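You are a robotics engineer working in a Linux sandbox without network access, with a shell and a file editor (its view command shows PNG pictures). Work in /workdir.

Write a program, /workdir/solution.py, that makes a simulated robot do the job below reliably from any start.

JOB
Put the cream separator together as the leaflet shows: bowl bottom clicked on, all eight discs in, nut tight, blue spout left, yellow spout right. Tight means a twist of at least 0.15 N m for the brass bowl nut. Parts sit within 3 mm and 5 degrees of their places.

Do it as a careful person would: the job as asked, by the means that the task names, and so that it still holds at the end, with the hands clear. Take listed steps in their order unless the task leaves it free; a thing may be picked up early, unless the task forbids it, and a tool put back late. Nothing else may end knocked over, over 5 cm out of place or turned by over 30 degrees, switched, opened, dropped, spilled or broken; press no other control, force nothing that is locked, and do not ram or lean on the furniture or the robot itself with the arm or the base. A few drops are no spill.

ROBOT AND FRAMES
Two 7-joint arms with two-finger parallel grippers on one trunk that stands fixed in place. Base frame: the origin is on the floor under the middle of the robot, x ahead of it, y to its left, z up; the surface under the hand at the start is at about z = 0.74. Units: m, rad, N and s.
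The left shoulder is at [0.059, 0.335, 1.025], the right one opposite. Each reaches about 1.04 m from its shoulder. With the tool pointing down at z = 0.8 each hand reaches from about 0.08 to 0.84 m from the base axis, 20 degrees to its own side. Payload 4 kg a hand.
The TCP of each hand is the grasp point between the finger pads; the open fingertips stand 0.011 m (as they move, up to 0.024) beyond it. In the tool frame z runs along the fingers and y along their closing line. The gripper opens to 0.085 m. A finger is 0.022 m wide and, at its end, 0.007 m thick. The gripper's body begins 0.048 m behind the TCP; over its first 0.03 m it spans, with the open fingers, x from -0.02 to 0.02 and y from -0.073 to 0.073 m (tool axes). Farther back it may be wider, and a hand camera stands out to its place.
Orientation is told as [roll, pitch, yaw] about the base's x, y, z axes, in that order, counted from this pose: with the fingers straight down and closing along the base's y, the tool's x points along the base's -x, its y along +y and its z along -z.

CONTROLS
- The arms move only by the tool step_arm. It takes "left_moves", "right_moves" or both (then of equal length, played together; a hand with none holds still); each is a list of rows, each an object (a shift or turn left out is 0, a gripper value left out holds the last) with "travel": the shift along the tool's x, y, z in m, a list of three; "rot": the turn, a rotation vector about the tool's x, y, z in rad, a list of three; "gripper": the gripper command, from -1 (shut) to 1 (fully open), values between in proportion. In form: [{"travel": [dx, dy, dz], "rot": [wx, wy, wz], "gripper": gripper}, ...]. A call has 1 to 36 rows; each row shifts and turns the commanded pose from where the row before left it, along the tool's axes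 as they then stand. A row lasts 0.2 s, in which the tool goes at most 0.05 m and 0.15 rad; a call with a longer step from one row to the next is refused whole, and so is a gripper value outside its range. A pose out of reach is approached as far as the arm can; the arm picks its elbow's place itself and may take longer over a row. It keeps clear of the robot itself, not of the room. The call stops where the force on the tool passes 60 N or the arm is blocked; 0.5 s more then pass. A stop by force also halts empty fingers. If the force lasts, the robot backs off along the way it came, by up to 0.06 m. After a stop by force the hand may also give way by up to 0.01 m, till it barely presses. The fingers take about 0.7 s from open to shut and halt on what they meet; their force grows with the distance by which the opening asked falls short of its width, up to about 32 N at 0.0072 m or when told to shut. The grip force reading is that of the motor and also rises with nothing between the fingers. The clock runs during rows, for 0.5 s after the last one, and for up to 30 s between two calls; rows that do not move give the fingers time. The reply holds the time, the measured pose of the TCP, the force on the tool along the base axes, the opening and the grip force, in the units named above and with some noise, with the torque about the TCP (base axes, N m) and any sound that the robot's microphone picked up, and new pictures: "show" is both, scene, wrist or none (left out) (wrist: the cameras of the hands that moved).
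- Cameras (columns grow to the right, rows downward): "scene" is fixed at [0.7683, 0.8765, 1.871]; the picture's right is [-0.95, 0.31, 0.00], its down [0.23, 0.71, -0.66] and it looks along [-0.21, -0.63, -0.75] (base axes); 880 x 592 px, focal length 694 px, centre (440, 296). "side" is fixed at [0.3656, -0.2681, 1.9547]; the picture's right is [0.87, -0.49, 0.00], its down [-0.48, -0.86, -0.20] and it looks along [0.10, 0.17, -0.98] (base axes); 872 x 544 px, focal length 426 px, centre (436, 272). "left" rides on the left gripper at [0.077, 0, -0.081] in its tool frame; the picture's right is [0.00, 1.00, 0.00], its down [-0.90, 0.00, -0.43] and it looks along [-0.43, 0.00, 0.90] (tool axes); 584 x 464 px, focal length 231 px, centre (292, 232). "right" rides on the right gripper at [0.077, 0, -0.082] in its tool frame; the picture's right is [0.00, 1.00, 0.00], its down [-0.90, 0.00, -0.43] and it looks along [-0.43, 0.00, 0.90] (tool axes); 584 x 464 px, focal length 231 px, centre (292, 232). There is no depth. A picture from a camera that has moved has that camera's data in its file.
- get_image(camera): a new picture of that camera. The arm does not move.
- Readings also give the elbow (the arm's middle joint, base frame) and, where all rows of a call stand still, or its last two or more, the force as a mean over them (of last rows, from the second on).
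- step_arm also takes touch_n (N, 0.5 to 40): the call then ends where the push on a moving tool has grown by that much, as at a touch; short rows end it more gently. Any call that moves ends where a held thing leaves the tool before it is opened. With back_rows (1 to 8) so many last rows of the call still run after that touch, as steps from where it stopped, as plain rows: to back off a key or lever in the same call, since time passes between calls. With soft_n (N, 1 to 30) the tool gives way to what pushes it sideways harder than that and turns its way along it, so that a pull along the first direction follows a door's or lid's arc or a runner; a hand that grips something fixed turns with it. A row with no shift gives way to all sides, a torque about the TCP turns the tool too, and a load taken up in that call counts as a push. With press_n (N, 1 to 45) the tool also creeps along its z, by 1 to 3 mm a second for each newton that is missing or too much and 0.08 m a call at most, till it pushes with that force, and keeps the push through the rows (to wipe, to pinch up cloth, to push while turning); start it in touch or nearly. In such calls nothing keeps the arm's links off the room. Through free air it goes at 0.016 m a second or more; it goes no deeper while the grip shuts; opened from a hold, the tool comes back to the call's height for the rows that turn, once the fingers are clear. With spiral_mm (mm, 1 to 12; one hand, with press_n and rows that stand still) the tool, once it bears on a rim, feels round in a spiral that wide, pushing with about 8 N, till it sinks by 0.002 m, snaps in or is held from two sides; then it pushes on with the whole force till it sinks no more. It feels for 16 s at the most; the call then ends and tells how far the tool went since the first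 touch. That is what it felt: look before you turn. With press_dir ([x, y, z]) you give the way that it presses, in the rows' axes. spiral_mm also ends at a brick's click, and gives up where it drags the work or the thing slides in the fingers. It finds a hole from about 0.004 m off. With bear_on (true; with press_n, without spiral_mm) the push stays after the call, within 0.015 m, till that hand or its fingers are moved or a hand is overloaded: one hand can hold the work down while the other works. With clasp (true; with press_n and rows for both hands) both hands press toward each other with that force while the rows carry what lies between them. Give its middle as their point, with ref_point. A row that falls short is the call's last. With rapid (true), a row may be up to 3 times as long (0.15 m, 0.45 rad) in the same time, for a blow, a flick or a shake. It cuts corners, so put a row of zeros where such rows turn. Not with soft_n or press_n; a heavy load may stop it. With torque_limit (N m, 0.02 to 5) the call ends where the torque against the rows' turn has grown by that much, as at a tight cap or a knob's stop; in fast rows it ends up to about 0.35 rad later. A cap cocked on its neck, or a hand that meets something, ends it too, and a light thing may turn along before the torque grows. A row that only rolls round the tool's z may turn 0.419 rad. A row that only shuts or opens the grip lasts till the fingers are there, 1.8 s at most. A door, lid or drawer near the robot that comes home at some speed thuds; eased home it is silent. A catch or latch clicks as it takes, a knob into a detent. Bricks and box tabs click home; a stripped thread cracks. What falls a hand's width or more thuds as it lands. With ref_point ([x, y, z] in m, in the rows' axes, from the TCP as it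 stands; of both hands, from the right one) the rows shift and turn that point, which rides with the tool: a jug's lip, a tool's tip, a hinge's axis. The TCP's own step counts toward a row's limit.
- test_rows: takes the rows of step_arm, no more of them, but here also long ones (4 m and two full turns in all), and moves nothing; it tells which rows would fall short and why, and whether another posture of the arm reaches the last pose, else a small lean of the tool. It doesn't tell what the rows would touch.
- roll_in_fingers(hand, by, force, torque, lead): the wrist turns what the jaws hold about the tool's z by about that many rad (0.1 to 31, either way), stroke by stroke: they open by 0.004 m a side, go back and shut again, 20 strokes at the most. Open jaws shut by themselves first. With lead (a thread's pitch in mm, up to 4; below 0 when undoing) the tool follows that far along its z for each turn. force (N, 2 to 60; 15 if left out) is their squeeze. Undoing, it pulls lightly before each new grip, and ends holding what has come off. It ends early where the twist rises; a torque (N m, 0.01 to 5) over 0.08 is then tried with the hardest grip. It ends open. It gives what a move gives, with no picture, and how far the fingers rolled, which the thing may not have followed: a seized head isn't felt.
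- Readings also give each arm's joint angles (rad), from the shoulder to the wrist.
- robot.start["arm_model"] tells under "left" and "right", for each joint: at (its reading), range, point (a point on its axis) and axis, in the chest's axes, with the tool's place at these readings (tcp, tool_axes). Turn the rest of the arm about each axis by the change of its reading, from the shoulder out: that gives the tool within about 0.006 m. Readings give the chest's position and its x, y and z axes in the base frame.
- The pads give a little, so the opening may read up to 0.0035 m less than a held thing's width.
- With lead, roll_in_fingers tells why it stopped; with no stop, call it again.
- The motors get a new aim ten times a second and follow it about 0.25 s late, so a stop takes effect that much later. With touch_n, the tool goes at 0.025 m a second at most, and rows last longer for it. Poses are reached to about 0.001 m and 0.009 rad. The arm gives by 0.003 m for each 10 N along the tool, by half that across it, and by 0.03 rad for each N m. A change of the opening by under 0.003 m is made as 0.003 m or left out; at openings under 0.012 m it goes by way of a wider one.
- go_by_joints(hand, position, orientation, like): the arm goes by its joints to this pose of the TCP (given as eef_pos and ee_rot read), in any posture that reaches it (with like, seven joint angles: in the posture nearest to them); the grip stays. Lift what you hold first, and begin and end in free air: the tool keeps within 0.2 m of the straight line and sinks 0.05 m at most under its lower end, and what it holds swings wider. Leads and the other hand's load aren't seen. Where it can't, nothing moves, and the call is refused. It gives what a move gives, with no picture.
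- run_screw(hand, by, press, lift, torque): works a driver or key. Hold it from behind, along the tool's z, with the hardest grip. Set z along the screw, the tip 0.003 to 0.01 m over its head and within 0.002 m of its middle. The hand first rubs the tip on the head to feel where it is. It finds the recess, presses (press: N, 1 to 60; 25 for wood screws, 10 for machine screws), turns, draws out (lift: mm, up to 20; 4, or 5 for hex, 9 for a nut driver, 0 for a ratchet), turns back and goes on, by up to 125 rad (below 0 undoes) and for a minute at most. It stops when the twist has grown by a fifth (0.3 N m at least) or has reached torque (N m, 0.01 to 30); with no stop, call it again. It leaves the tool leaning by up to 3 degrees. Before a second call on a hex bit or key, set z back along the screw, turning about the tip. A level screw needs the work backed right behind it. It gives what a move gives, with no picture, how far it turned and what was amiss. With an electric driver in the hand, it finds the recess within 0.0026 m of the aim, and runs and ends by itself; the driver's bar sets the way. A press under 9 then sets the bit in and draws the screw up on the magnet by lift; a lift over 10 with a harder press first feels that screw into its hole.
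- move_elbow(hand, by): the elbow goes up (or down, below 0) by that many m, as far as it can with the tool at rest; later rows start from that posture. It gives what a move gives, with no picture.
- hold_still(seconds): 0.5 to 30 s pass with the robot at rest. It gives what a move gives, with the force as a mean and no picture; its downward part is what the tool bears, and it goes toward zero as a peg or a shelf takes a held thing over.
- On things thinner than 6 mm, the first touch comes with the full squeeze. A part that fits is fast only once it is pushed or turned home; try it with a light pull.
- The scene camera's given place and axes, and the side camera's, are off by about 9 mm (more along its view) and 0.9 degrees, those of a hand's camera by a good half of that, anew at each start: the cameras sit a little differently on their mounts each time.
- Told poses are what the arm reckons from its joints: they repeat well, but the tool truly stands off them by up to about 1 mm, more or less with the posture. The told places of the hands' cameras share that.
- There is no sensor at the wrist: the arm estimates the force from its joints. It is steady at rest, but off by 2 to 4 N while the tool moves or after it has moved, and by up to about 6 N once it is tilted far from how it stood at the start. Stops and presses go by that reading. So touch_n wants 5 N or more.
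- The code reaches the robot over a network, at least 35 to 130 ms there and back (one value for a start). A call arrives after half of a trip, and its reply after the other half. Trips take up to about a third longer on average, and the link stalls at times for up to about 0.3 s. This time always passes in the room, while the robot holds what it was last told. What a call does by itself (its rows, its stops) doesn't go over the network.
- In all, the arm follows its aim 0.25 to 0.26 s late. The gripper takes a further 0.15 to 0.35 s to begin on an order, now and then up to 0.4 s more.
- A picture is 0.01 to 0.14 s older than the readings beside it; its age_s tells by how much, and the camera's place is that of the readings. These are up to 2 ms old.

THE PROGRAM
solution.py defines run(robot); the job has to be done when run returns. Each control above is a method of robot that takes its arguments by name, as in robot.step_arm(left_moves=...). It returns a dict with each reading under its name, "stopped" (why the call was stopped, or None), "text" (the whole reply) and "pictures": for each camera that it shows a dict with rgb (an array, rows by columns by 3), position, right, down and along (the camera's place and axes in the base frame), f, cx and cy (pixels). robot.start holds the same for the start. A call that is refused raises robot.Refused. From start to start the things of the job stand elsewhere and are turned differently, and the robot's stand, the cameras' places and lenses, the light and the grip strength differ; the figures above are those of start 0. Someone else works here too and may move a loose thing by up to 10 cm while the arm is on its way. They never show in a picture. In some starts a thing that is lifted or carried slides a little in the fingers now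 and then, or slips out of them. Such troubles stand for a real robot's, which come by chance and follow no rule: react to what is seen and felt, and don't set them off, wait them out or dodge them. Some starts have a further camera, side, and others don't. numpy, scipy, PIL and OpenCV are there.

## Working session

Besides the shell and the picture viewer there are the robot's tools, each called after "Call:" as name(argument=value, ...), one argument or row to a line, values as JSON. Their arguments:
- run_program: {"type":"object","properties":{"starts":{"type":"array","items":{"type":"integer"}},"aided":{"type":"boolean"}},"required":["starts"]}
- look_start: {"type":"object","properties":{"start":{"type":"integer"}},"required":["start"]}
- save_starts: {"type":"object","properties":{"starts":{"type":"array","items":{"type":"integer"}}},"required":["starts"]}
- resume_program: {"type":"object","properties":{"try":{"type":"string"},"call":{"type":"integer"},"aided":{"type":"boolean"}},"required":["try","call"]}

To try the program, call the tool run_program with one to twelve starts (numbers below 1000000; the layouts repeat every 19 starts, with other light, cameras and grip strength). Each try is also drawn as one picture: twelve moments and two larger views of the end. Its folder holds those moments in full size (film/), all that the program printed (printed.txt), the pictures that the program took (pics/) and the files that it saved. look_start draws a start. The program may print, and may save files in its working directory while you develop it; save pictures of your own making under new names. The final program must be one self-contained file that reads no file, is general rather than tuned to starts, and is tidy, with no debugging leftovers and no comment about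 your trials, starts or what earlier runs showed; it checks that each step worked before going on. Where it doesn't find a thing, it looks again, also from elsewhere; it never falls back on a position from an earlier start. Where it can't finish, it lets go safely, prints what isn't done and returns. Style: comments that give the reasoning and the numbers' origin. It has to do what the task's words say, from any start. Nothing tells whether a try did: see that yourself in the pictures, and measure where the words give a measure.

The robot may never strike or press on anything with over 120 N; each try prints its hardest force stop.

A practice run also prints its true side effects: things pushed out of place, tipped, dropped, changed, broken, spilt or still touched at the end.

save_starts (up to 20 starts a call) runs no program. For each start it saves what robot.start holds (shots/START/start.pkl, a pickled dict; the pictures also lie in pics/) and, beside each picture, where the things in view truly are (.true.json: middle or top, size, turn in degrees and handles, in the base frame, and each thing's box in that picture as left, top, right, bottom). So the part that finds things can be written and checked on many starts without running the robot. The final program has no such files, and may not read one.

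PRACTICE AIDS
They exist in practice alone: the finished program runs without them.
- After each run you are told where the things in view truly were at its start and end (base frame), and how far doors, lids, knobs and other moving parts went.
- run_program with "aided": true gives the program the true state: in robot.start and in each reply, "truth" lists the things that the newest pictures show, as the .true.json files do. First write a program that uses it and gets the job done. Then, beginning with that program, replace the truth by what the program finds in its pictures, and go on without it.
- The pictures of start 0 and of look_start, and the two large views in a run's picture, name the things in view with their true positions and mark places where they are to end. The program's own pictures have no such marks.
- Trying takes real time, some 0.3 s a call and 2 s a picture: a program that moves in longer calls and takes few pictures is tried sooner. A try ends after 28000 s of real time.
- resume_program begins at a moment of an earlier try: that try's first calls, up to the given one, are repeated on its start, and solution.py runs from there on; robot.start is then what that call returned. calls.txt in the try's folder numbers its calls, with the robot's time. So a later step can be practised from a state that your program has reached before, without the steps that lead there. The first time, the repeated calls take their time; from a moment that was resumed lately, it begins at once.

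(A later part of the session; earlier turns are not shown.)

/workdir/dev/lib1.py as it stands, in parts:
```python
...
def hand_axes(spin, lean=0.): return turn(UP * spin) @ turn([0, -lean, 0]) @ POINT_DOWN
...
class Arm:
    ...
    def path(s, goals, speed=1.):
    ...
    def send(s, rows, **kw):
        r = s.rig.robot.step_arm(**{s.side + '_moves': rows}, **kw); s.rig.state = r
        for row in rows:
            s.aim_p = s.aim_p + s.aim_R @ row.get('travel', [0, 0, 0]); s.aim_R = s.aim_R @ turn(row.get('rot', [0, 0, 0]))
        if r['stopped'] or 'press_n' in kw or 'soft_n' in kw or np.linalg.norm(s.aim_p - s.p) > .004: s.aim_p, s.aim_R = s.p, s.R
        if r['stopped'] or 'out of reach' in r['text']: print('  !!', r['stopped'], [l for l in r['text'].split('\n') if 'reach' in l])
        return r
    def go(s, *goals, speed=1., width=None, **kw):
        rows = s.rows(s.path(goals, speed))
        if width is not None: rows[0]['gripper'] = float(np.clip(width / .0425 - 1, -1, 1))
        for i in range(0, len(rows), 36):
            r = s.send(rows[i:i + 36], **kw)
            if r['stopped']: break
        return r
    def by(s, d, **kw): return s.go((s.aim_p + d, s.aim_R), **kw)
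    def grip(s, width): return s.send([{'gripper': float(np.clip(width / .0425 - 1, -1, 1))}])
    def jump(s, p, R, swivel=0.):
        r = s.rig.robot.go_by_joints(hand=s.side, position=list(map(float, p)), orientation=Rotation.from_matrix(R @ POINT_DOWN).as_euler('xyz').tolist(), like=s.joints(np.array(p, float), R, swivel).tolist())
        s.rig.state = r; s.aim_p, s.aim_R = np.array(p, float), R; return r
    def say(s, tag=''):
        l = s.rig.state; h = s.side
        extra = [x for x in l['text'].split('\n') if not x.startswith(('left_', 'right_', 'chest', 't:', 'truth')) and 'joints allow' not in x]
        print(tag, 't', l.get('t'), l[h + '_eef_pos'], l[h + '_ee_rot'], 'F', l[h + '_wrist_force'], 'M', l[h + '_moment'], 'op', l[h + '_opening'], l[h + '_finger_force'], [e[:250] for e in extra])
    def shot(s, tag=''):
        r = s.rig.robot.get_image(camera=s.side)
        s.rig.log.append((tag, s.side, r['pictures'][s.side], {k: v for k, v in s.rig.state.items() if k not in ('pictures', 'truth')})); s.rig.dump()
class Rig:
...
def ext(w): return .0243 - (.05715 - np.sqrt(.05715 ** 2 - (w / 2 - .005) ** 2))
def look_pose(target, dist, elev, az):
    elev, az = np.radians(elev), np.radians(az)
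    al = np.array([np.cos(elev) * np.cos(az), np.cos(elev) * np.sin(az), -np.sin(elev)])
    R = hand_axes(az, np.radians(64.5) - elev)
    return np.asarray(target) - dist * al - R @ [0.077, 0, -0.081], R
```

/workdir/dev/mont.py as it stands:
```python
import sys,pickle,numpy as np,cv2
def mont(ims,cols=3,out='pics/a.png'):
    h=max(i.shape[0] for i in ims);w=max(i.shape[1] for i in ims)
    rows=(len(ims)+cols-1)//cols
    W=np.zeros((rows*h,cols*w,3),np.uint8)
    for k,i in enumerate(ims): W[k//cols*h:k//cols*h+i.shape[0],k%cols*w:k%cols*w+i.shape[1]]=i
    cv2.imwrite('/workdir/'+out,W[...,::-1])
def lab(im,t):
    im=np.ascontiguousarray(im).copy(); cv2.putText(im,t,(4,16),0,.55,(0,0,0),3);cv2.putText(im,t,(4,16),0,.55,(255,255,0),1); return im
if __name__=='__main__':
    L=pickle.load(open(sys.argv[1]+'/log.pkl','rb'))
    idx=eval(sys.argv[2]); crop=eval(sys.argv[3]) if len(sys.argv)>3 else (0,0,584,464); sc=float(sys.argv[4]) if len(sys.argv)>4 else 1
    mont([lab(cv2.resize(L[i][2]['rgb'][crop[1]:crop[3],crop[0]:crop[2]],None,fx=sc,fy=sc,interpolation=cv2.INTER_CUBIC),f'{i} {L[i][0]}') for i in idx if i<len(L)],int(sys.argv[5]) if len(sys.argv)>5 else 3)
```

Call:
run_program(
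  starts=[6],
  aided=true,
)

```text
start 6: the program ran to its end; ended at 350 s after 198 calls; force stops 0; side effects: none; picture: runs/005_start6/film.png
truly, at the start (base frame, m): red rubber ring middle [0.507, 0.478, 0.742], turned -77.0 degrees; separator disc middle [0.259, 0.1, 0.753], turned 23.0 degrees; separator disc middle [0.301, 0.19, 0.753], turned -87.0 degrees; separator disc middle [0.307, 0.293, 0.753], turned -96.0 degrees; separator disc middle [0.314, 0.424, 0.753], turned 82.0 degrees; separator disc middle [0.361, 0.046, 0.753], turned -90.0 degrees; separator disc middle [0.389, 0.179, 0.753], turned -113.0 degrees; separator disc middle [0.39, 0.29, 0.753], turned -90.0 degrees; separator disc middle [0.405, 0.374, 0.753], turned -90.0 degrees; white top disc middle [0.577, 0.236, 0.758], turned -86.0 degrees; separator bowl hood middle [0.493, 0.235, 0.784], turned -90.0 degrees; blue skim spout middle [0.365, -0.243, 0.786], turned 70.0 degrees; yellow cream spout middle [0.388, -0.5, 0.756], turned 76.0 degrees; white float chamber middle [0.613, -0.207, 0.76], turned 116.0 degrees; red float middle [0.674, -0.05, 0.75], turned 120.0 degrees; steel milk tank middle [0.587, -0.447, 0.773], turned 57.0 degrees
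truly, at the end (base frame, m): red rubber ring middle [0.507, 0.478, 0.742], turned -77.0 degrees; separator disc middle [0.259, 0.1, 0.753], turned 23.0 degrees; separator disc middle [0.301, 0.19, 0.753], turned -87.0 degrees; separator disc middle [0.307, 0.293, 0.753], turned -96.0 degrees; separator disc middle [0.313, 0.423, 0.753], turned 81.0 degrees; separator disc middle [0.361, 0.046, 0.753], turned -90.0 degrees; separator disc middle [0.389, 0.179, 0.753], turned -113.0 degrees; separator disc middle [0.39, 0.29, 0.753], turned -90.0 degrees; separator disc middle [0.405, 0.374, 0.753], turned -90.0 degrees; white top disc middle [0.577, 0.238, 0.758], turned -86.0 degrees; separator bowl hood middle [0.493, 0.236, 0.784], turned -90.0 degrees; blue skim spout middle [0.364, -0.243, 0.786], turned 69.0 degrees; yellow cream spout middle [0.385, -0.5, 0.756], turned 77.0 degrees; white float chamber middle [0.614, -0.207, 0.76], turned 116.0 degrees; red float middle [0.675, -0.057, 0.75], turned 121.0 degrees; steel milk tank middle [0.588, -0.451, 0.773], turned 56.0 degrees
tool got"]
tank down t 274.0 [0.5865, -0.5161, 0.8123] [0.0, 0.002, -3.141] F [1.3, 0.5, -0.7] M [-0.12, 0.21, 0.09] op 0.0247 0.0 []
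tank shut t 275.3 [0.5863, -0.5158, 0.8131] [-0.012, 0.002, -3.138] F [0.5, 1.5, 1.2] M [0.46, 0.18, 0.13] op 0.0017 32.6 []
tank up t 277.9 [0.5863, -0.5162, 1.0002] [0.005, 0.002, -3.141] F [1.0, 0.1, -3.2] M [-0.13, -0.05, 0.01] op 0.0012 31.6 []
  !! stopped in row 1 (right hand): the force on the tool changed by as much as was asked; the commanded pose now lies on the row's line, as far along as the tool got []
tank back t 292.3 [0.5867, -0.5166, 0.8161] [-0.016, 0.002, -3.14] F [0.9, 1.0, -0.1] M [0.09, -0.03, 0.09] op 0.0012 31.8 ["stopped in row 1 (right hand): the force on the tool changed by as much as was asked; the commanded pose now lies on the row's line, as far along as the tool got"]
yellow down t 300.6 [0.3809, -0.5843, 0.782] [0.019, 0.0, -3.14] F [1.1, 0.1, -0.7] M [0.05, 0.04, 0.23] op 0.0247 0.0 []
yellow shut t 302.0 [0.381, -0.5843, 0.7821] [0.016, 0.002, -3.142] F [1.3, 0.1, -0.2] M [0.11, 0.03, 0.24] op 0.0029 33.4 []
yellow up t 304.5 [0.3811, -0.5809, 1.0004] [0.019, 0.002, -3.14] F [0.4, 1.0, -1.2] M [-0.06, 0.13, 0.0] op 0.0029 34.0 []
  !! stopped in row 1 (right hand): the force on the tool changed by as much as was asked; the commanded pose now lies on the row's line, as far along as the tool got []
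yellow back t 319.4 [0.3796, -0.5821, 0.7817] [-0.002, -0.003, 3.138] F [0.5, 0.1, -0.2] M [0.03, 0.17, 0.2] op 0.0029 33.6 ["stopped in row 1 (right hand): the force on the tool changed by as much as was asked; the commanded pose now lies on the row's line, as far along as the tool got"]
blue down t 329.0 [0.3732, -0.1608, 0.84] [0.0, 0.002, -3.138] F [0.5, 0.8, 0.0] M [0.06, -0.05, 0.17] op 0.0199 0.1 []
blue shut t 330.1 [0.3732, -0.1608, 0.8401] [0.0, 0.002, -3.138] F [0.9, 1.0, 0.1] M [0.02, -0.08, 0.2] op 0.0041 35.7 []
blue up t 332.5 [0.3727, -0.1612, 0.9993] [-0.004, 0.002, -3.138] F [1.3, 0.4, -1.8] M [0.04, 0.21, 0.07] op 0.0041 35.2 []
  !! stopped in row 1 (right hand): the force on the tool changed by as much as was asked; the commanded pose now lies on the row's line, as far along as the tool got []
blue back t 346.4 [0.3737, -0.1606, 0.8399] [-0.002, 0.002, -3.138] F [0.8, 0.5, 0.5] M [-0.02, -0.01, 0.1] op 0.0041 35.5 ["stopped in row 1 (right hand): the force on the tool changed by as much as was asked; the commanded pose now lies on the row's line, as far along as the tool got"]
```

```bash
cd /workdir; sed -e 's/\["stopped in row.*//' -e 's/the force on the tool changed.*/touch/' runs/005_start6/printed.txt | cut -c1-190 | head -68; python3 - <<'EOF'
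import sys; sys.path.insert(0,'dev')
from mont import *
L=pickle.load(open('runs/005_start6/log.pkl','rb'))
own=[i for i,l in enumerate(L) if 'own' in l[0]]; oth=[i for i,l in enumerate(L) if 'own' not in l[0]]
mont([lab(cv2.resize(L[i][2]['rgb'][::-1,::-1][130:330,182:402],None,fx=1.7,fy=1.7,interpolation=cv2.INTER_CUBIC),f'{i} {L[i][0]}') for i in oth[:14]],5,'pics/a.png')
mont([lab(cv2.resize(L[i][2]['rgb'][::-1,::-1][140:320,152:432],None,fx=1.6,fy=1.6,interpolation=cv2.INTER_CUBIC),f'{i} {L[i][0]}') for i in oth[14:]],4,'pics/b.png')
mont([lab(L[i][2]['rgb'][110:400,92:492],f'{i} {L[i][0]}') for i in own],4,'pics/c.png')
EOF
```

```text
 t 4.0 [0.4001, -0.4005, 1.1004] [-0.002, 0.002, -2.093] F [0.4, 1.3, -1.3] M [-0.14, 0.04, -0.01] op 0.0852 0.1 []
[-0.11   0.082  0.112  1.599 -0.012  1.464  1.271] [-2.01008511e-01  8.30153686e-02 -6.62545905e-17  1.59697680e+00
 -2.54391877e-03  1.46286716e+00  1.24987880e+00]
 t 9.7 [0.3996, 0.4001, 1.0999] [0.003, -0.002, -2.089] F [-0.5, 0.9, -0.7] M [0.0, -0.16, -0.14] op 0.0852 0.0 []
[-0.101  0.079  0.12   1.604 -0.012  1.461 -0.831] [-2.01015724e-01  8.01866901e-02 -1.10439274e-16  1.60171906e+00
 -3.50299632e-03  1.45874821e+00 -8.51189880e-01]
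  !! stopped in row 2 (left hand): touch
table 0.026 0.0237 t 14.6 [0.4207, 0.52, 0.7639] [0.005, 0.0, -2.091] F [0.3, 0.2, 2.7] M [0.18, -0.08, 0.07] op 0.0259 0.0 
 t 15.6 [0.4206, 0.5199, 0.7639] [0.005, 0.0, -2.091] F [0.0, 0.1, 2.1] M [0.18, -0.09, 0.09] op 0.0259 0.1 []
 t 16.3 [0.4199, 0.5197, 0.7844] [0.007, 0.002, -2.091] F [0.1, 2.2, -0.6] M [-0.27, -0.03, -0.05] op 0.0259 0.1 []
  !! stopped in row 2 (left hand): touch
table 0.085 0.0103 t 20.9 [0.4191, 0.5195, 0.751] [-0.003, -0.001, -2.098] F [-0.8, 1.5, 1.7] M [-0.07, -0.05, 0.08] op 0.0852 0.5 
 t 21.9 [0.4192, 0.5195, 0.751] [-0.003, -0.001, -2.098] F [-0.6, 1.5, 1.3] M [-0.06, -0.04, 0.09] op 0.0852 0.1 []
 t 22.7 [0.4196, 0.5195, 0.7708] [-0.003, 0.0, -2.098] F [0.5, 0.4, 0.7] M [0.12, 0.03, 0.17] op 0.0852 0.1 []
  !! stopped in row 2 (left hand): touch
table 0.0 0.0241 t 26.8 [0.42, 0.521, 0.764] [0.0, 0.003, -2.098] F [-1.4, 1.8, 1.5] M [-0.26, -0.25, 0.02] op 0.0 31.0 
 t 27.8 [0.4199, 0.5208, 0.764] [0.0, 0.003, -2.098] F [-1.4, 1.6, 0.7] M [-0.25, -0.26, 0.01] op 0.0 31.2 []
 t 28.6 [0.4205, 0.5206, 0.784] [0.0, 0.005, -2.098] F [-1.8, 0.2, 0.7] M [-0.04, -0.22, -0.07] op 0.0 30.6 []
 t 36.7 [0.4029, -0.0819, 1.096] [0.007, -1.127, 1.217] F [1.5, -1.8, -1.4] M [0.12, 0.05, 0.58] op 0.0852 0.1 []
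[-0.033  0.047  0.031  2.283 -1.414  1.073 -0.92 ]
bottom down t 42.8 [0.5813, 0.1277, 0.8387] [0.0, -0.003, -3.14] F [1.0, -0.4, 1.6] M [0.24, 0.28, -0.15] op 0.0401 0.1 []
bottom shut t 44.1 [0.5813, 0.1278, 0.8387] [-0.002, -0.003, -3.14] F [-0.1, 0.8, 1.4] M [0.15, 0.16, -0.17] op 0.0156 38.7 []
bottom up t 46.5 [0.5816, 0.128, 0.9996] [-0.002, -0.003, -3.14] F [0.5, 1.4, -4.2] M [-0.05, -0.12, -0.01] op 0.0156 38.4 []
bottom back t 56.9 [0.5817, 0.1276, 0.8389] [0.0, -0.002, -3.14] F [1.1, 2.2, 3.2] M [-0.25, 0.05, 0.04] op 0.0156 38.9 []
disc down t 67.6 [0.3146, 0.4221, 0.7862] [0.0, -0.005, -3.141] F [-1.5, 2.0, 1.9] M [-0.32, -0.23, 0.11] op 0.0401 0.0 []
disc shut t 69.0 [0.3153, 0.4225, 0.7858] [0.0, -0.005, -3.141] F [-0.7, 1.1, 2.1] M [-0.19, -0.06, 0.05] op 0.0257 39.0 []
disc up t 71.5 [0.3157, 0.4225, 0.9999] [-0.002, -0.005, -3.14] F [-0.1, 0.7, -1.4] M [0.13, -0.05, 0.09] op 0.0257 38.9 []
  !! stopped in row 1 (left hand): touch
disc back t 85.9 [0.3146, 0.4221, 0.7859] [0.003, -0.005, -3.14] F [0.3, 0.0, 3.5] M [-0.15, 0.1, 0.01] op 0.0257 39.0 
top down t 94.7 [0.5782, 0.2361, 0.7884] [0.0, 0.002, -3.14] F [-0.2, 0.2, 2.0] M [-0.01, -0.14, -0.09] op 0.0403 0.2 []
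top shut t 95.9 [0.5782, 0.2362, 0.7886] [0.0, 0.002, -3.14] F [-0.2, 0.4, 2.4] M [-0.01, -0.17, -0.09] op 0.0259 38.8 []
top up t 98.6 [0.5778, 0.2363, 0.9998] [0.0, 0.002, -3.138] F [-0.9, 2.1, 0.0] M [-0.33, -0.06, -0.07] op 0.0259 38.4 []
top back t 109.8 [0.5784, 0.2366, 0.7886] [0.0, 0.002, -3.14] F [-1.4, -0.4, 4.9] M [-0.14, 0.01, 0.0] op 0.0259 38.7 []
hood down t 117.0 [0.4936, 0.235, 0.8431] [0.0, 0.004, -3.14] F [0.0, 0.4, 0.9] M [0.03, 0.01, -0.08] op 0.0497 0.2 []
hood shut t 118.7 [0.4934, 0.2349, 0.8431] [0.0, 0.004, -3.14] F [-0.4, -0.2, 1.3] M [0.08, -0.1, -0.08] op 0.0336 38.5 []
hood up t 121.0 [0.4929, 0.2354, 0.9998] [0.0, 0.004, -3.14] F [-0.4, 0.3, -2.2] M [-0.01, -0.01, -0.06] op 0.0336 38.4 []
hood back t 132.6 [0.4929, 0.2355, 0.8429] [0.0, 0.004, -3.14] F [-0.3, 0.9, 4.1] M [-0.34, -0.15, 0.0] op 0.0336 39.0 []
nut down t 142.4 [0.4784, 0.0896, 0.7651] [0.0, 0.004, -3.142] F [-0.9, 1.2, 0.5] M [-0.05, -0.23, 0.02] op 0.0449 0.0 []
nut shut t 143.8 [0.4786, 0.0896, 0.7661] [0.0, 0.002, -3.14] F [-0.7, 0.3, 0.8] M [0.05, -0.21, 0.07] op 0.0 29.8 []
nut up t 148.0 [0.4778, 0.0888, 0.9988] [-0.002, 0.004, -3.14] F [-1.3, 0.6, 0.5] M [-0.12, -0.35, 0.09] op 0.0 30.0 []
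nut back t 158.2 [0.478, 0.0893, 0.7638] [0.0, 0.002, -3.14] F [-2.0, 0.7, 2.8] M [0.02, -0.11, -0.02] op 0.0 29.8 []
plug down t 181.6 [0.2688, 0.018, 0.8278] [0.002, -0.005, -3.136] F [0.7, 0.2, -1.3] M [0.03, 0.22, 0.16] op 0.0401 0.0 []
plug shut t 183.0 [0.2689, 0.0181, 0.8281] [0.002, -0.005, -3.136] F [0.8, 0.3, -1.2] M [0.03, 0.21, 0.15] op 0.0221 38.5 []
plug up t 185.3 [0.2692, 0.0188, 1.0014] [0.002, -0.005, -3.136] F [1.1, 0.9, -1.0] M [-0.14, 0.15, -0.08] op 0.0221 39.0 []
  !! stopped in row 1 (right hand): touch
plug back t 196.8 [0.2686, 0.0187, 0.8279] [0.003, -0.003, -3.136] F [1.5, 0.8, -0.1] M [-0.1, 0.28, 0.16] op 0.0221 38.9 
float down t 208.6 [0.6737, -0.052, 0.7767] [-0.005, 0.001, 3.138] F [1.2, 1.1, -0.6] M [-0.09, 0.04, 0.29] op 0.0353 0.1 []
float shut t 209.9 [0.6737, -0.0519, 0.7768] [-0.005, 0.001, 3.138] F [1.2, 1.1, -0.4] M [-0.11, 0.02, 0.27] op 0.0156 38.5 []
float up t 212.6 [0.674, -0.0519, 0.9995] [-0.005, 0.001, 3.138] F [0.2, 0.6, 0.2] M [-0.1, -0.06, -0.02] op 0.0156 38.8 []
  !! None ['right hand out of reach, approached as far as the arm can: row 1 (row 1: joint 4 at its end (1 is at the shoulder); short by 0.019 m and 0.0 rad)']
  !! None ['right hand out of reach, approached as far as the arm can: row 1 (row 1: joint 4 at its end (1 is at the shoulder); short by 0.033 m and 0.017 rad)']
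float back t 232.5 [0.6743, -0.051, 0.7766] [-0.002, 0.0, 3.139] F [1.0, 0.1, 1.7] M [-0.07, 0.16, 0.13] op 0.0156 38.7 []
  !! None ['right hand out of reach, approached as far as the arm can: row 3 (row 3: joint 4 at its end (1 is at the shoulder); short by 0.008 m and 0.0 rad)']
chamber down t 247.1 [0.613, -0.1522, 0.7863] [-0.002, 0.0, 3.139] F [1.3, 1.1, -0.4] M [0.04, 0.22, 0.24] op 0.0257 0.0 []
chamber shut t 248.4 [0.6129, -0.1521, 0.7862] [0.005, 0.003, 3.14] F [0.8, 0.5, 0.3] M [-0.04, 0.02, 0.22] op 0.0041 35.0 []
chamber up t 252.4 [0.6129, -0.1518, 1.0002] [0.005, 0.003, 3.14] F [0.9, 1.2, -1.3] M [0.0, 0.06, 0.04] op 0.0041 35.2 []
  !! stopped in row 1 (right hand): touch
chamber back t 265.1 [0.6134, -0.1516, 0.7861] [0.003, 0.0, -3.141] F [-0.6, 0.0, -0.5] M [-0.05, -0.16, 0.2] op 0.0041 35.1 
tank down t 274.0 [0.5865, -0.5161, 0.8123] [0.0, 0.002, -3.141] F [1.3, 0.5, -0.7] M [-0.12, 0.21, 0.09] op 0.0247 0.0 []
tank shut t 275.3 [0.5863, -0.5158, 0.8131] [-0.012, 0.002, -3.138] F [0.5, 1.5, 1.2] M [0.46, 0.18, 0.13] op 0.0017 32.6 []
tank up t 277.9 [0.5863, -0.5162, 1.0002] [0.005, 0.002, -3.141] F [1.0, 0.1, -3.2] M [-0.13, -0.05, 0.01] op 0.0012 31.6 []
  !! stopped in row 1 (right hand): touch
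tank back t 292.3 [0.5867, -0.5166, 0.8161] [-0.016, 0.002, -3.14] F [0.9, 1.0, -0.1] M [0.09, -0.03, 0.09] op 0.0012 31.8 
yellow down t 300.6 [0.3809, -0.5843, 0.782] [0.019, 0.0, -3.14] F [1.1, 0.1, -0.7] M [0.05, 0.04, 0.23] op 0.0247 0.0 []
yellow shut t 302.0 [0.381, -0.5843, 0.7821] [0.016, 0.002, -3.142] F [1.3, 0.1, -0.2] M [0.11, 0.03, 0.24] op 0.0029 33.4 []
yellow up t 304.5 [0.3811, -0.5809, 1.0004] [0.019, 0.002, -3.14] F [0.4, 1.0, -1.2] M [-0.06, 0.13, 0.0] op 0.0029 34.0 []
  !! stopped in row 1 (right hand): touch
yellow back t 319.4 [0.3796, -0.5821, 0.7817] [-0.002, -0.003, 3.138] F [0.5, 0.1, -0.2] M [0.03, 0.17, 0.2] op 0.0029 33.6 
```

View /workdir/pics/a.png

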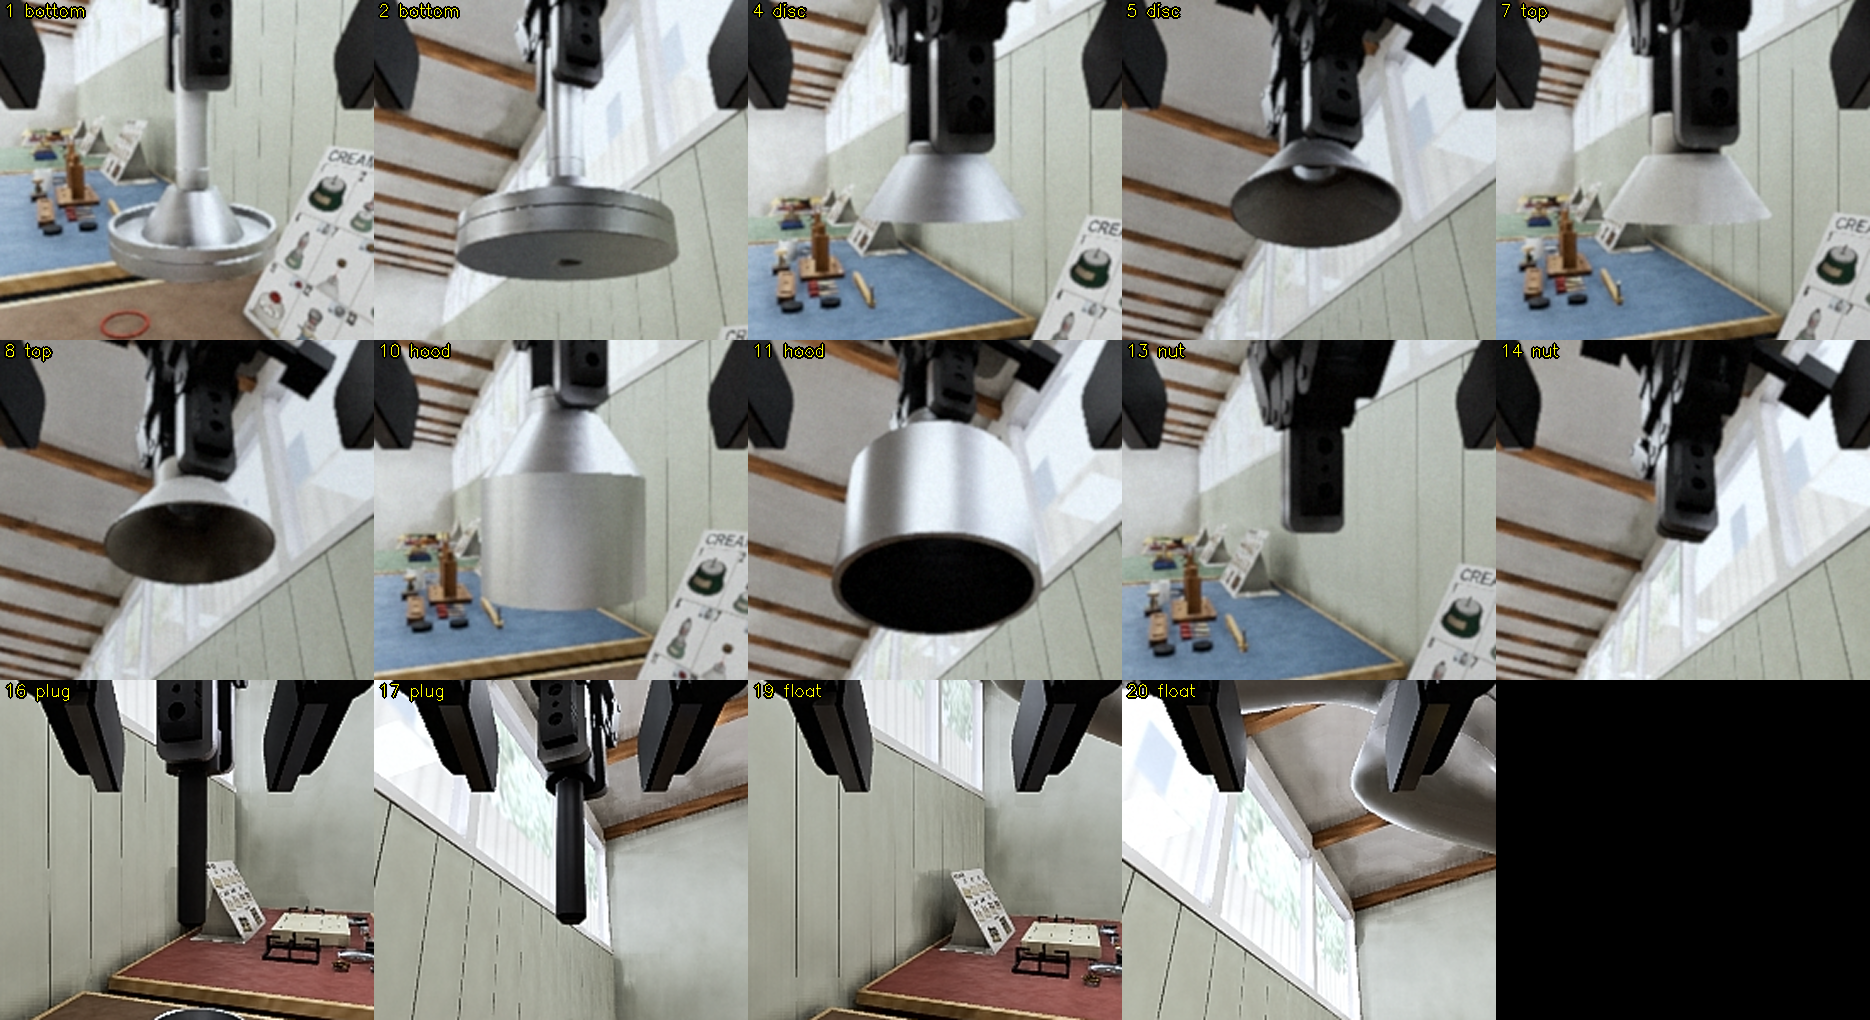

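View /workdir/pics/b.png

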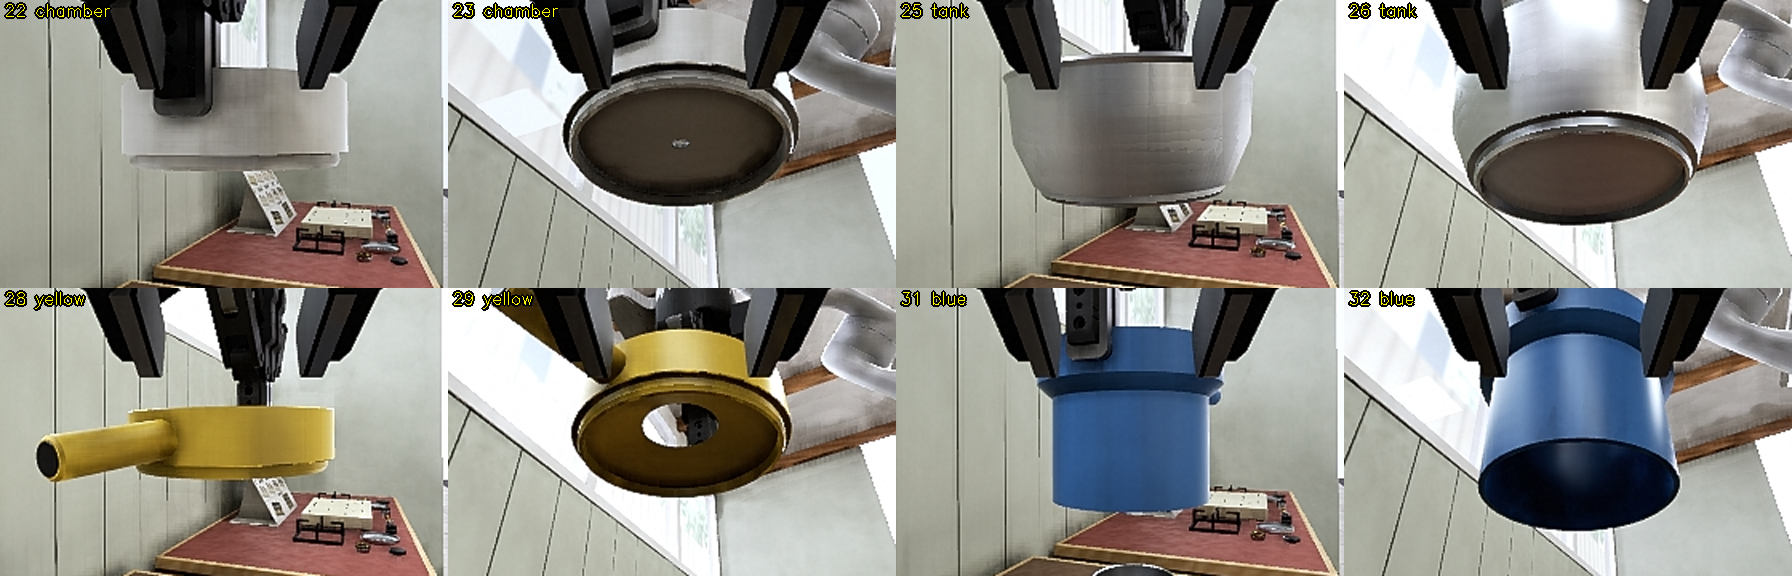

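View /workdir/pics/c.png

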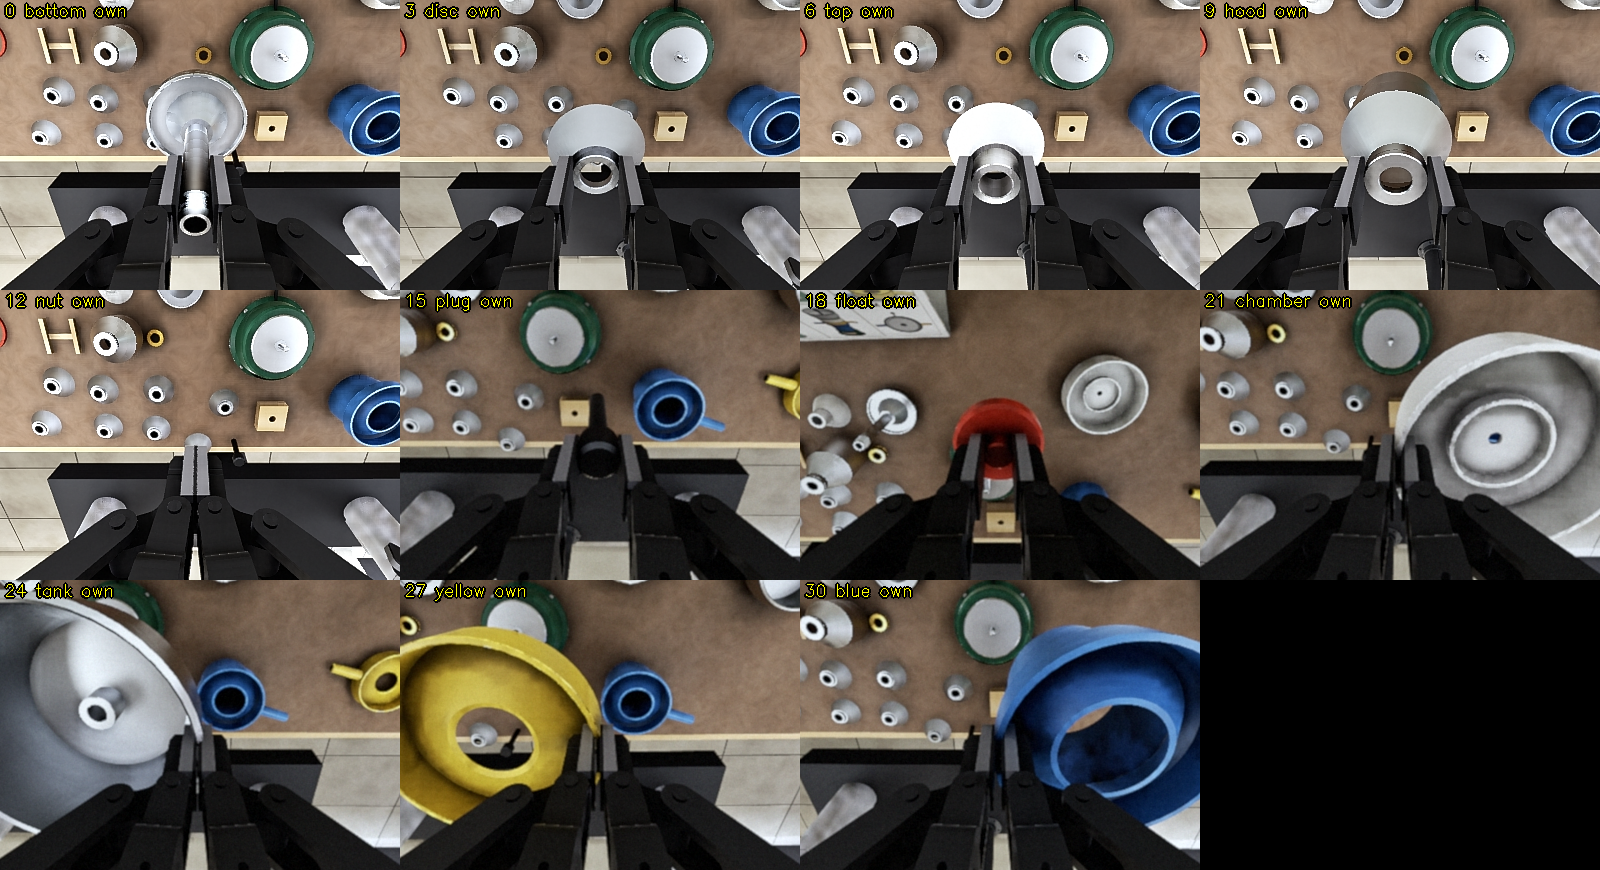

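```bash
cd /workdir; python3 -c "
import pickle;D,O=pickle.load(open('dev/cal6b.pkl','rb'));print(O.round(4).tolist())"; cat dev/lib1.py > solution.py; cat >> solution.py <<'EOF'
def run(robot):
    g = Rig(robot); L, R = g.left, g.right
    D = np.radians
    C = np.array([.4882, -.0309])
    R.jump([.4, -.4, 1.1], hand_axes(D(-120)))
    L.jump([.4, .4, 1.1], hand_axes(D(-120)))
    Rg = hand_axes(D(180))
    R.go(look_pose(np.r_[C, .86], .2, 15, -170 + 360)) if 0 else R.go(look_pose(np.r_[C, .87], .22, 20, 100))
    def pick(A, name, c, top, wid, depth, opn, Rg):
        p = np.r_[c, .74 + top - depth + ext(wid)]
        A.go((np.r_[A.p[:2], 1.04], A.R), (np.r_[p[:2], 1.04], Rg), (p + [0, 0, .05], Rg), width=opn)
        A.go((p, Rg), touch_n=8); A.grip(0); A.say(name + ' shut')
        h = A.p[2] - .74
        A.go((np.r_[p[:2], 1.04], Rg), (np.r_[C, 1.04], Rg))
        return h
    h = pick(L, 'bottom', [.5800, .1281], .11, .016, .035, .04, Rg)
    L.go((np.r_[C, .84 + h], Rg)); L.say(f'over {h}'); R.shot('over'); L.shot('over')
    L.by([0, 0, -.04], touch_n=6); L.say('touch'); R.shot('touch')
    L.send([{}] * 5, press_n=15, spiral_mm=4); L.say('spiral15'); R.shot('spiral')
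    L.send([{}] * 8, press_n=30); L.say('press30')
    L.send([{}] * 8, press_n=45); L.say('press45'); R.shot('pressed'); L.shot('pressed')
    L.grip(.04); L.by([0, 0, .1]); L.shot('bottom on')
    # ring
    Rr = hand_axes(D(180), D(-45))
    corner = np.array([.011, 0, .0243]) * [-1, 1, 1]
    p = np.array([.507, .478, .7405]) + Rr[:, 1] * .0345 - Rr @ corner
    L.go((np.r_[L.p[:2], 1.04], L.R), (np.r_[p[:2], 1.0], Rr), (p + [0, 0, .05], Rr), width=.02); L.shot('ring pre')
    L.go((p - [0, 0, .003], Rr), touch_n=5); L.say(f'ring touch {p}'); L.by([0, 0, .0005]); L.grip(0); L.say('ring shut'); L.shot('ring shut')
    off = L.p - [.507, .478, .74]
    L.by([0, 0, .26]); L.shot('ring up')
    L.go((np.r_[C, 1.0] + off, Rr), (np.r_[C, .93] + off, Rr)); R.shot('ring over'); L.shot('ring over')
    L.go((np.r_[C, .83] + off, Rr), touch_n=6); L.say('ring low'); R.shot('ring low'); L.shot('ring low')
    L.go((np.r_[C, .815] + off, Rr), touch_n=5); L.say(f'ring touch {off}'); R.shot('ring touch'); L.shot('ring touch')
    L.grip(.012); L.shot('ring open'); L.by([0, 0, .02]); L.by([-.04, 0, .1]); L.shot('ring done'); R.shot('ring done')
    DS = [[.3605, .0455], [.389, .179], [.301, .1895], [.259, .0995], [.390, .2895], [.307, .293], [.4045, .3735], [.314, .424]]
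    for i, c in enumerate(DS + [[.577, .2355]]):
        h = pick(L, f'disc{i}', c, *((.026, .026, .0035) if i < 8 else (.036, .026, .011)), .04, Rg)
        L.go((np.r_[C, .92 + h], Rg))
        L.go((np.r_[C, .81 + h], Rg), touch_n=6); L.say(f'disc{i} touch foot {L.p[2] - h - .74:.4f}')
        if i in (0, 7): R.shot(f'disc{i} held'); L.shot(f'disc{i} held')
        L.grip(.04); L.by([0, 0, .08]); L.say()
        if i in (0, 1, 4, 7, 8): R.shot(f'disc{i}')
        if i in (0, 7, 8): L.shot(f'disc{i}')
    h = pick(L, 'hood', [.4925, .2345], .088, .034, .008, .05, Rg)
    L.go((np.r_[C, .89 + h], Rg))
    L.go((np.r_[C, .80 + h], Rg), touch_n=8); L.say(f'hood touch foot {L.p[2] - h - .74:.4f}')
    L.grip(.05); L.by([0, 0, .06]); L.shot('hood'); R.shot('hood')
    L.go(([.477, .12, .95], Rg)); L.shot('nut')
EOF
```

```text
[[0.2586, 0.0993], [0.3009, 0.1894], [0.3061, 0.292], [0.3134, 0.4231], [0.3609, 0.045], [0.3887, 0.1779], [0.3899, 0.2887], [0.4045, 0.3732], [0.6137, -0.2078], [0.587, -0.447], [0.507, 0.478], [0.4882, -0.031], [0.4923, 0.2341], [0.577, 0.236]]
```

Call:
run_program(
  starts=[6],
  aided=true,
)

```text
start 6: the program ran to its end; ended at 259 s after 140 calls; force stops 0; side effects: none; picture: runs/006_start6/film.png
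truly, at the start (base frame, m): red rubber ring middle [0.507, 0.478, 0.742], turned -77.0 degrees; separator disc middle [0.259, 0.1, 0.753], turned 23.0 degrees; separator disc middle [0.301, 0.19, 0.753], turned -87.0 degrees; separator disc middle [0.307, 0.293, 0.753], turned -96.0 degrees; separator disc middle [0.314, 0.424, 0.753], turned 82.0 degrees; separator disc middle [0.361, 0.046, 0.753], turned -90.0 degrees; separator disc middle [0.389, 0.179, 0.753], turned -113.0 degrees; separator disc middle [0.39, 0.29, 0.753], turned -90.0 degrees; separator disc middle [0.405, 0.374, 0.753], turned -90.0 degrees; white top disc middle [0.577, 0.236, 0.758], turned -86.0 degrees; separator bowl hood middle [0.493, 0.235, 0.784], turned -90.0 degrees; blue skim spout middle [0.365, -0.243, 0.786], turned 70.0 degrees; yellow cream spout middle [0.388, -0.5, 0.756], turned 76.0 degrees; white float chamber middle [0.613, -0.207, 0.76], turned 116.0 degrees; red float middle [0.674, -0.05, 0.75], turned 120.0 degrees; steel milk tank middle [0.587, -0.447, 0.773], turned 57.0 degrees
truly, at the end (base frame, m): red rubber ring middle [0.493, -0.031, 0.823], turned -87.0 degrees; separator disc middle [0.487, -0.03, 0.856], turned 21.0 degrees; separator disc middle [0.488, -0.031, 0.85], turned -87.0 degrees; separator disc middle [0.488, -0.031, 0.868], turned -101.0 degrees; separator disc middle [0.488, -0.031, 0.88], turned 69.0 degrees; separator disc middle [0.488, -0.031, 0.838], turned -91.0 degrees; separator disc middle [0.488, -0.031, 0.844], turned -114.0 degrees; separator disc middle [0.488, -0.031, 0.862], turned -80.0 degrees; separator disc middle [0.488, -0.031, 0.874], turned -80.0 degrees; white top disc middle [0.488, -0.031, 0.891],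 turned -96.0 degrees; separator bowl hood middle [0.488, -0.03, 0.87], turned -90.0 degrees; blue skim spout middle [0.365, -0.243, 0.786], turned 70.0 degrees; yellow cream spout middle [0.388, -0.5, 0.756], turned 76.0 degrees; white float chamber middle [0.613, -0.207, 0.76], turned 116.0 degrees; red float middle [0.674, -0.05, 0.75], turned 120.0 degrees; steel milk tank middle [0.587, -0.447, 0.773], turned 57.0 degrees
-0.22, 0.09] op 0.0259 39.0 ['stops so far: 2', "stopped in row 1 (left hand): the force on the tool changed by as much as was asked; the commanded pose now lies on the row's line, as far along as the tool got"]
 t 205.8 [0.4885, -0.0314, 1.0217] [-0.002, 0.0, -3.14] F [-0.3, 0.8, 0.2] M [-0.21, -0.11, -0.01] op 0.0396 0.1 ['stops so far: 2']
disc7 shut t 213.9 [0.3138, 0.4236, 0.7857] [0.002, 0.0, 3.14] F [-0.7, 1.0, 0.4] M [-0.07, -0.25, -0.08] op 0.0257 39.7 ['stops so far: 2']
  !! stopped in row 1 (left hand): the force on the tool changed by as much as was asked; the commanded pose now lies on the row's line, as far along as the tool got []
disc7 touch foot 0.1530 t 222.7 [0.4875, -0.0306, 0.9387] [0.0, -0.002, -3.14] F [0.8, 1.3, 1.7] M [-0.21, 0.22, 0.2] op 0.0257 38.6 ['stops so far: 2', "stopped in row 1 (left hand): the force on the tool changed by as much as was asked; the commanded pose now lies on the row's line, as far along as the tool got"]
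 t 225.0 [0.4877, -0.0311, 1.0188] [0.001, -0.002, -3.14] F [-1.4, -0.8, 1.5] M [0.17, -0.16, 0.01] op 0.0403 0.0 ['stops so far: 2']
disc8 shut t 232.4 [0.5783, 0.2346, 0.7877] [0.002, 0.001, -3.141] F [-0.7, 0.6, 0.3] M [0.08, -0.17, -0.01] op 0.0259 39.0 ['stops so far: 2']
  !! stopped in row 2 (left hand): the force on the tool changed by as much as was asked; the commanded pose now lies on the row's line, as far along as the tool got []
disc8 touch foot 0.1497 t 238.7 [0.4889, -0.031, 0.9374] [0.003, 0.0, 3.142] F [-0.6, 1.0, -0.6] M [-0.09, -0.15, -0.04] op 0.0259 38.7 ['stops so far: 2', "stopped in row 2 (left hand): the force on the tool changed by as much as was asked; the commanded pose now lies on the row's line, as far along as the tool got"]
 t 240.9 [0.4885, -0.0318, 1.0181] [0.004, 0.002, -3.141] F [-0.8, -0.1, -0.2] M [0.0, -0.25, -0.07] op 0.0396 0.1 ['stops so far: 2']
hood shut t 247.8 [0.4924, 0.2338, 0.8433] [-0.002, 0.0, 3.138] F [-0.1, 2.1, 0.5] M [-0.16, 0.03, 0.04] op 0.0336 38.8 ['stops so far: 2']
  !! stopped in row 2 (left hand): the force on the tool changed by as much as was asked; the commanded pose now lies on the row's line, as far along as the tool got []
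hood touch foot 0.0854 t 255.3 [0.4878, -0.0308, 0.9287] [0.0, 0.002, 3.14] F [-0.9, 0.9, 2.0] M [-0.18, -0.28, 0.11] op 0.0336 39.2 ['stops so far: 2', "stopped in row 2 (left hand): the force on the tool changed by as much as was asked; the commanded pose now lies on the row's line, as far along as the tool got"]
```

```bash
cd /workdir; cat > dev/pp.sh <<'EOF'
sed -e 's/"stopped in row.*as far along as the tool got"/TOUCH/' -e '/^  !! .*the force on the tool changed/d' -e "s/'stops so far: [0-9]*',* *//" $1/printed.txt
EOF
sh dev/pp.sh runs/006_start6 | grep -v '^ t ' | grep -v 'disc. shut' | cut -c1-420; python3 - <<'EOF'
import sys; sys.path.insert(0,'dev')
from mont import *
L=pickle.load(open('runs/006_start6/log.pkl','rb'))
own=[i for i,l in enumerate(L) if l[1]=='left']; oth=[i for i,l in enumerate(L) if l[1]!='left']
mont([lab(cv2.resize(L[i][2]['rgb'][::-1,::-1][130:310,222:362],None,fx=2,fy=2,interpolation=cv2.INTER_CUBIC),f'{i} {L[i][0]}') for i in oth],6,'pics/a.png')
mont([lab(L[i][2]['rgb'][110:400,132:452],f'{i} {L[i][0]}') for i in own],6,'pics/c.png')
EOF
```

```text
bottom shut t 22.3 [0.5801, 0.1281, 0.8388] [-0.002, 0.0, 3.138] F [0.3, 0.5, 1.2] M [0.01, -0.02, 0.08] op 0.0156 38.7 []
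over 0.0988 t 26.1 [0.4879, -0.0308, 0.9394] [0.0, 0.002, 3.14] F [0.0, 1.5, -0.6] M [-0.12, -0.01, -0.04] op 0.0156 39.0 []
touch t 28.5 [0.488, -0.0312, 0.9069] [-0.002, 0.0, 3.138] F [-1.2, 1.8, -1.0] M [-0.21, -0.38, -0.02] op 0.0156 38.8 [TOUCH]
spiral15 t 45.8 [0.4882, -0.0294, 0.9065] [0.007, 0.004, 3.131] F [-1.4, -1.8, 6.0] M [-0.16, -0.17, -0.08] op 0.0156 38.5 ['the left tool went since the first touch: [-0.0001, 0.0016, -0.0003]']
press30 t 48.0 [0.489, -0.0304, 0.9017] [0.01, 0.012, 3.131] F [-4.7, 0.2, 26.6] M [0.12, 0.07, -0.09] op 0.0156 38.9 ['heard: snap']
press45 t 50.2 [0.4917, -0.0306, 0.8709] [0.007, 0.014, 3.133] F [-1.5, 1.4, 30.6] M [-0.1, 0.3, 0.04] op 0.0156 39.0 []
ring touch [0.49759548 0.4435     0.76546087] t 62.8 [0.4993, 0.4436, 0.7646] [-0.005, 0.787, 3.134] F [1.6, 0.1, 1.2] M [-0.12, 0.28, -0.01] op 0.0199 0.2 [TOUCH]
ring shut t 64.7 [0.5004, 0.4439, 0.7648] [-0.005, 0.785, 3.135] F [0.3, 0.7, 1.4] M [-0.25, 0.11, -0.12] op 0.0041 35.0 []
  !! stopped in row 1 (left hand): the arm was blocked (arm near the robot's body); the commanded pose is now the measured one []
ring low t 73.8 [0.4829, -0.0647, 0.9509] [0.007, 0.782, -3.137] F [1.1, 0.7, -0.3] M [-0.08, 0.23, -0.04] op 0.0041 35.3 ["stopped in row 1 (left hand): the arm was blocked (arm near the robot's body); the commanded pose is now the measured one"]
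  !! stopped in row 1 (left hand): the arm was blocked (arm near the robot's body); the commanded pose is now the measured one []
ring touch [-0.0066 -0.0341  0.0248] t 74.8 [0.4831, -0.0649, 0.9506] [0.007, 0.782, -3.137] F [-0.1, 0.9, 0.2] M [-0.06, 0.08, -0.1] op 0.0041 34.5 ["stopped in row 1 (left hand): the arm was blocked (arm near the robot's body); the commanded pose is now the measured one"]
disc0 touch foot 0.0835 t 93.4 [0.4874, -0.0305, 0.8692] [0.0, 0.0, -3.14] F [-0.5, 1.3, 2.9] M [-0.02, -0.16, 0.05] op 0.0259 38.7 [TOUCH]
disc1 touch foot 0.0891 t 112.0 [0.4883, -0.0309, 0.8748] [0.0, 0.0, -3.14] F [0.5, 0.8, 2.0] M [0.0, 0.19, -0.11] op 0.024 39.0 [TOUCH]
disc2 touch foot 0.0946 t 130.3 [0.4885, -0.031, 0.8808] [0.0, -0.002, -3.14] F [-0.1, 0.9, 0.9] M [0.04, -0.22, 0.01] op 0.0259 38.3 [TOUCH]
disc3 touch foot 0.1004 t 149.9 [0.4881, -0.0311, 0.8861] [0.002, 0.0, 3.133] F [0.0, 0.2, 1.2] M [0.17, 0.15, 0.06] op 0.024 38.2 [TOUCH]
disc4 touch foot 0.1529 t 166.9 [0.4882, -0.0309, 0.9394] [-0.002, 0.002, -3.142] F [-1.4, 0.2, 1.2] M [-0.07, -0.29, -0.04] op 0.0259 38.4 [TOUCH]
disc5 touch foot 0.1530 t 186.7 [0.4878, -0.0309, 0.9398] [-0.002, 0.002, -3.14] F [-0.2, 1.2, -0.7] M [-0.23, -0.09, -0.12] op 0.0257 39.2 [TOUCH]
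disc6 touch foot 0.1552 t 203.4 [0.4884, -0.0313, 0.9413] [-0.002, 0.0, -3.14] F [-1.3, 1.9, 0.7] M [-0.13, -0.22, 0.09] op 0.0259 39.0 [TOUCH]
disc7 touch foot 0.1530 t 222.7 [0.4875, -0.0306, 0.9387] [0.0, -0.002, -3.14] F [0.8, 1.3, 1.7] M [-0.21, 0.22, 0.2] op 0.0257 38.6 [TOUCH]
disc8 touch foot 0.1497 t 238.7 [0.4889, -0.031, 0.9374] [0.003, 0.0, 3.142] F [-0.6, 1.0, -0.6] M [-0.09, -0.15, -0.04] op 0.0259 38.7 [TOUCH]
hood shut t 247.8 [0.4924, 0.2338, 0.8433] [-0.002, 0.0, 3.138] F [-0.1, 2.1, 0.5] M [-0.16, 0.03, 0.04] op 0.0336 38.8 []
hood touch foot 0.0854 t 255.3 [0.4878, -0.0308, 0.9287] [0.0, 0.002, 3.14] F [-0.9, 0.9, 2.0] M [-0.18, -0.28, 0.11] op 0.0336 39.2 [TOUCH]
```

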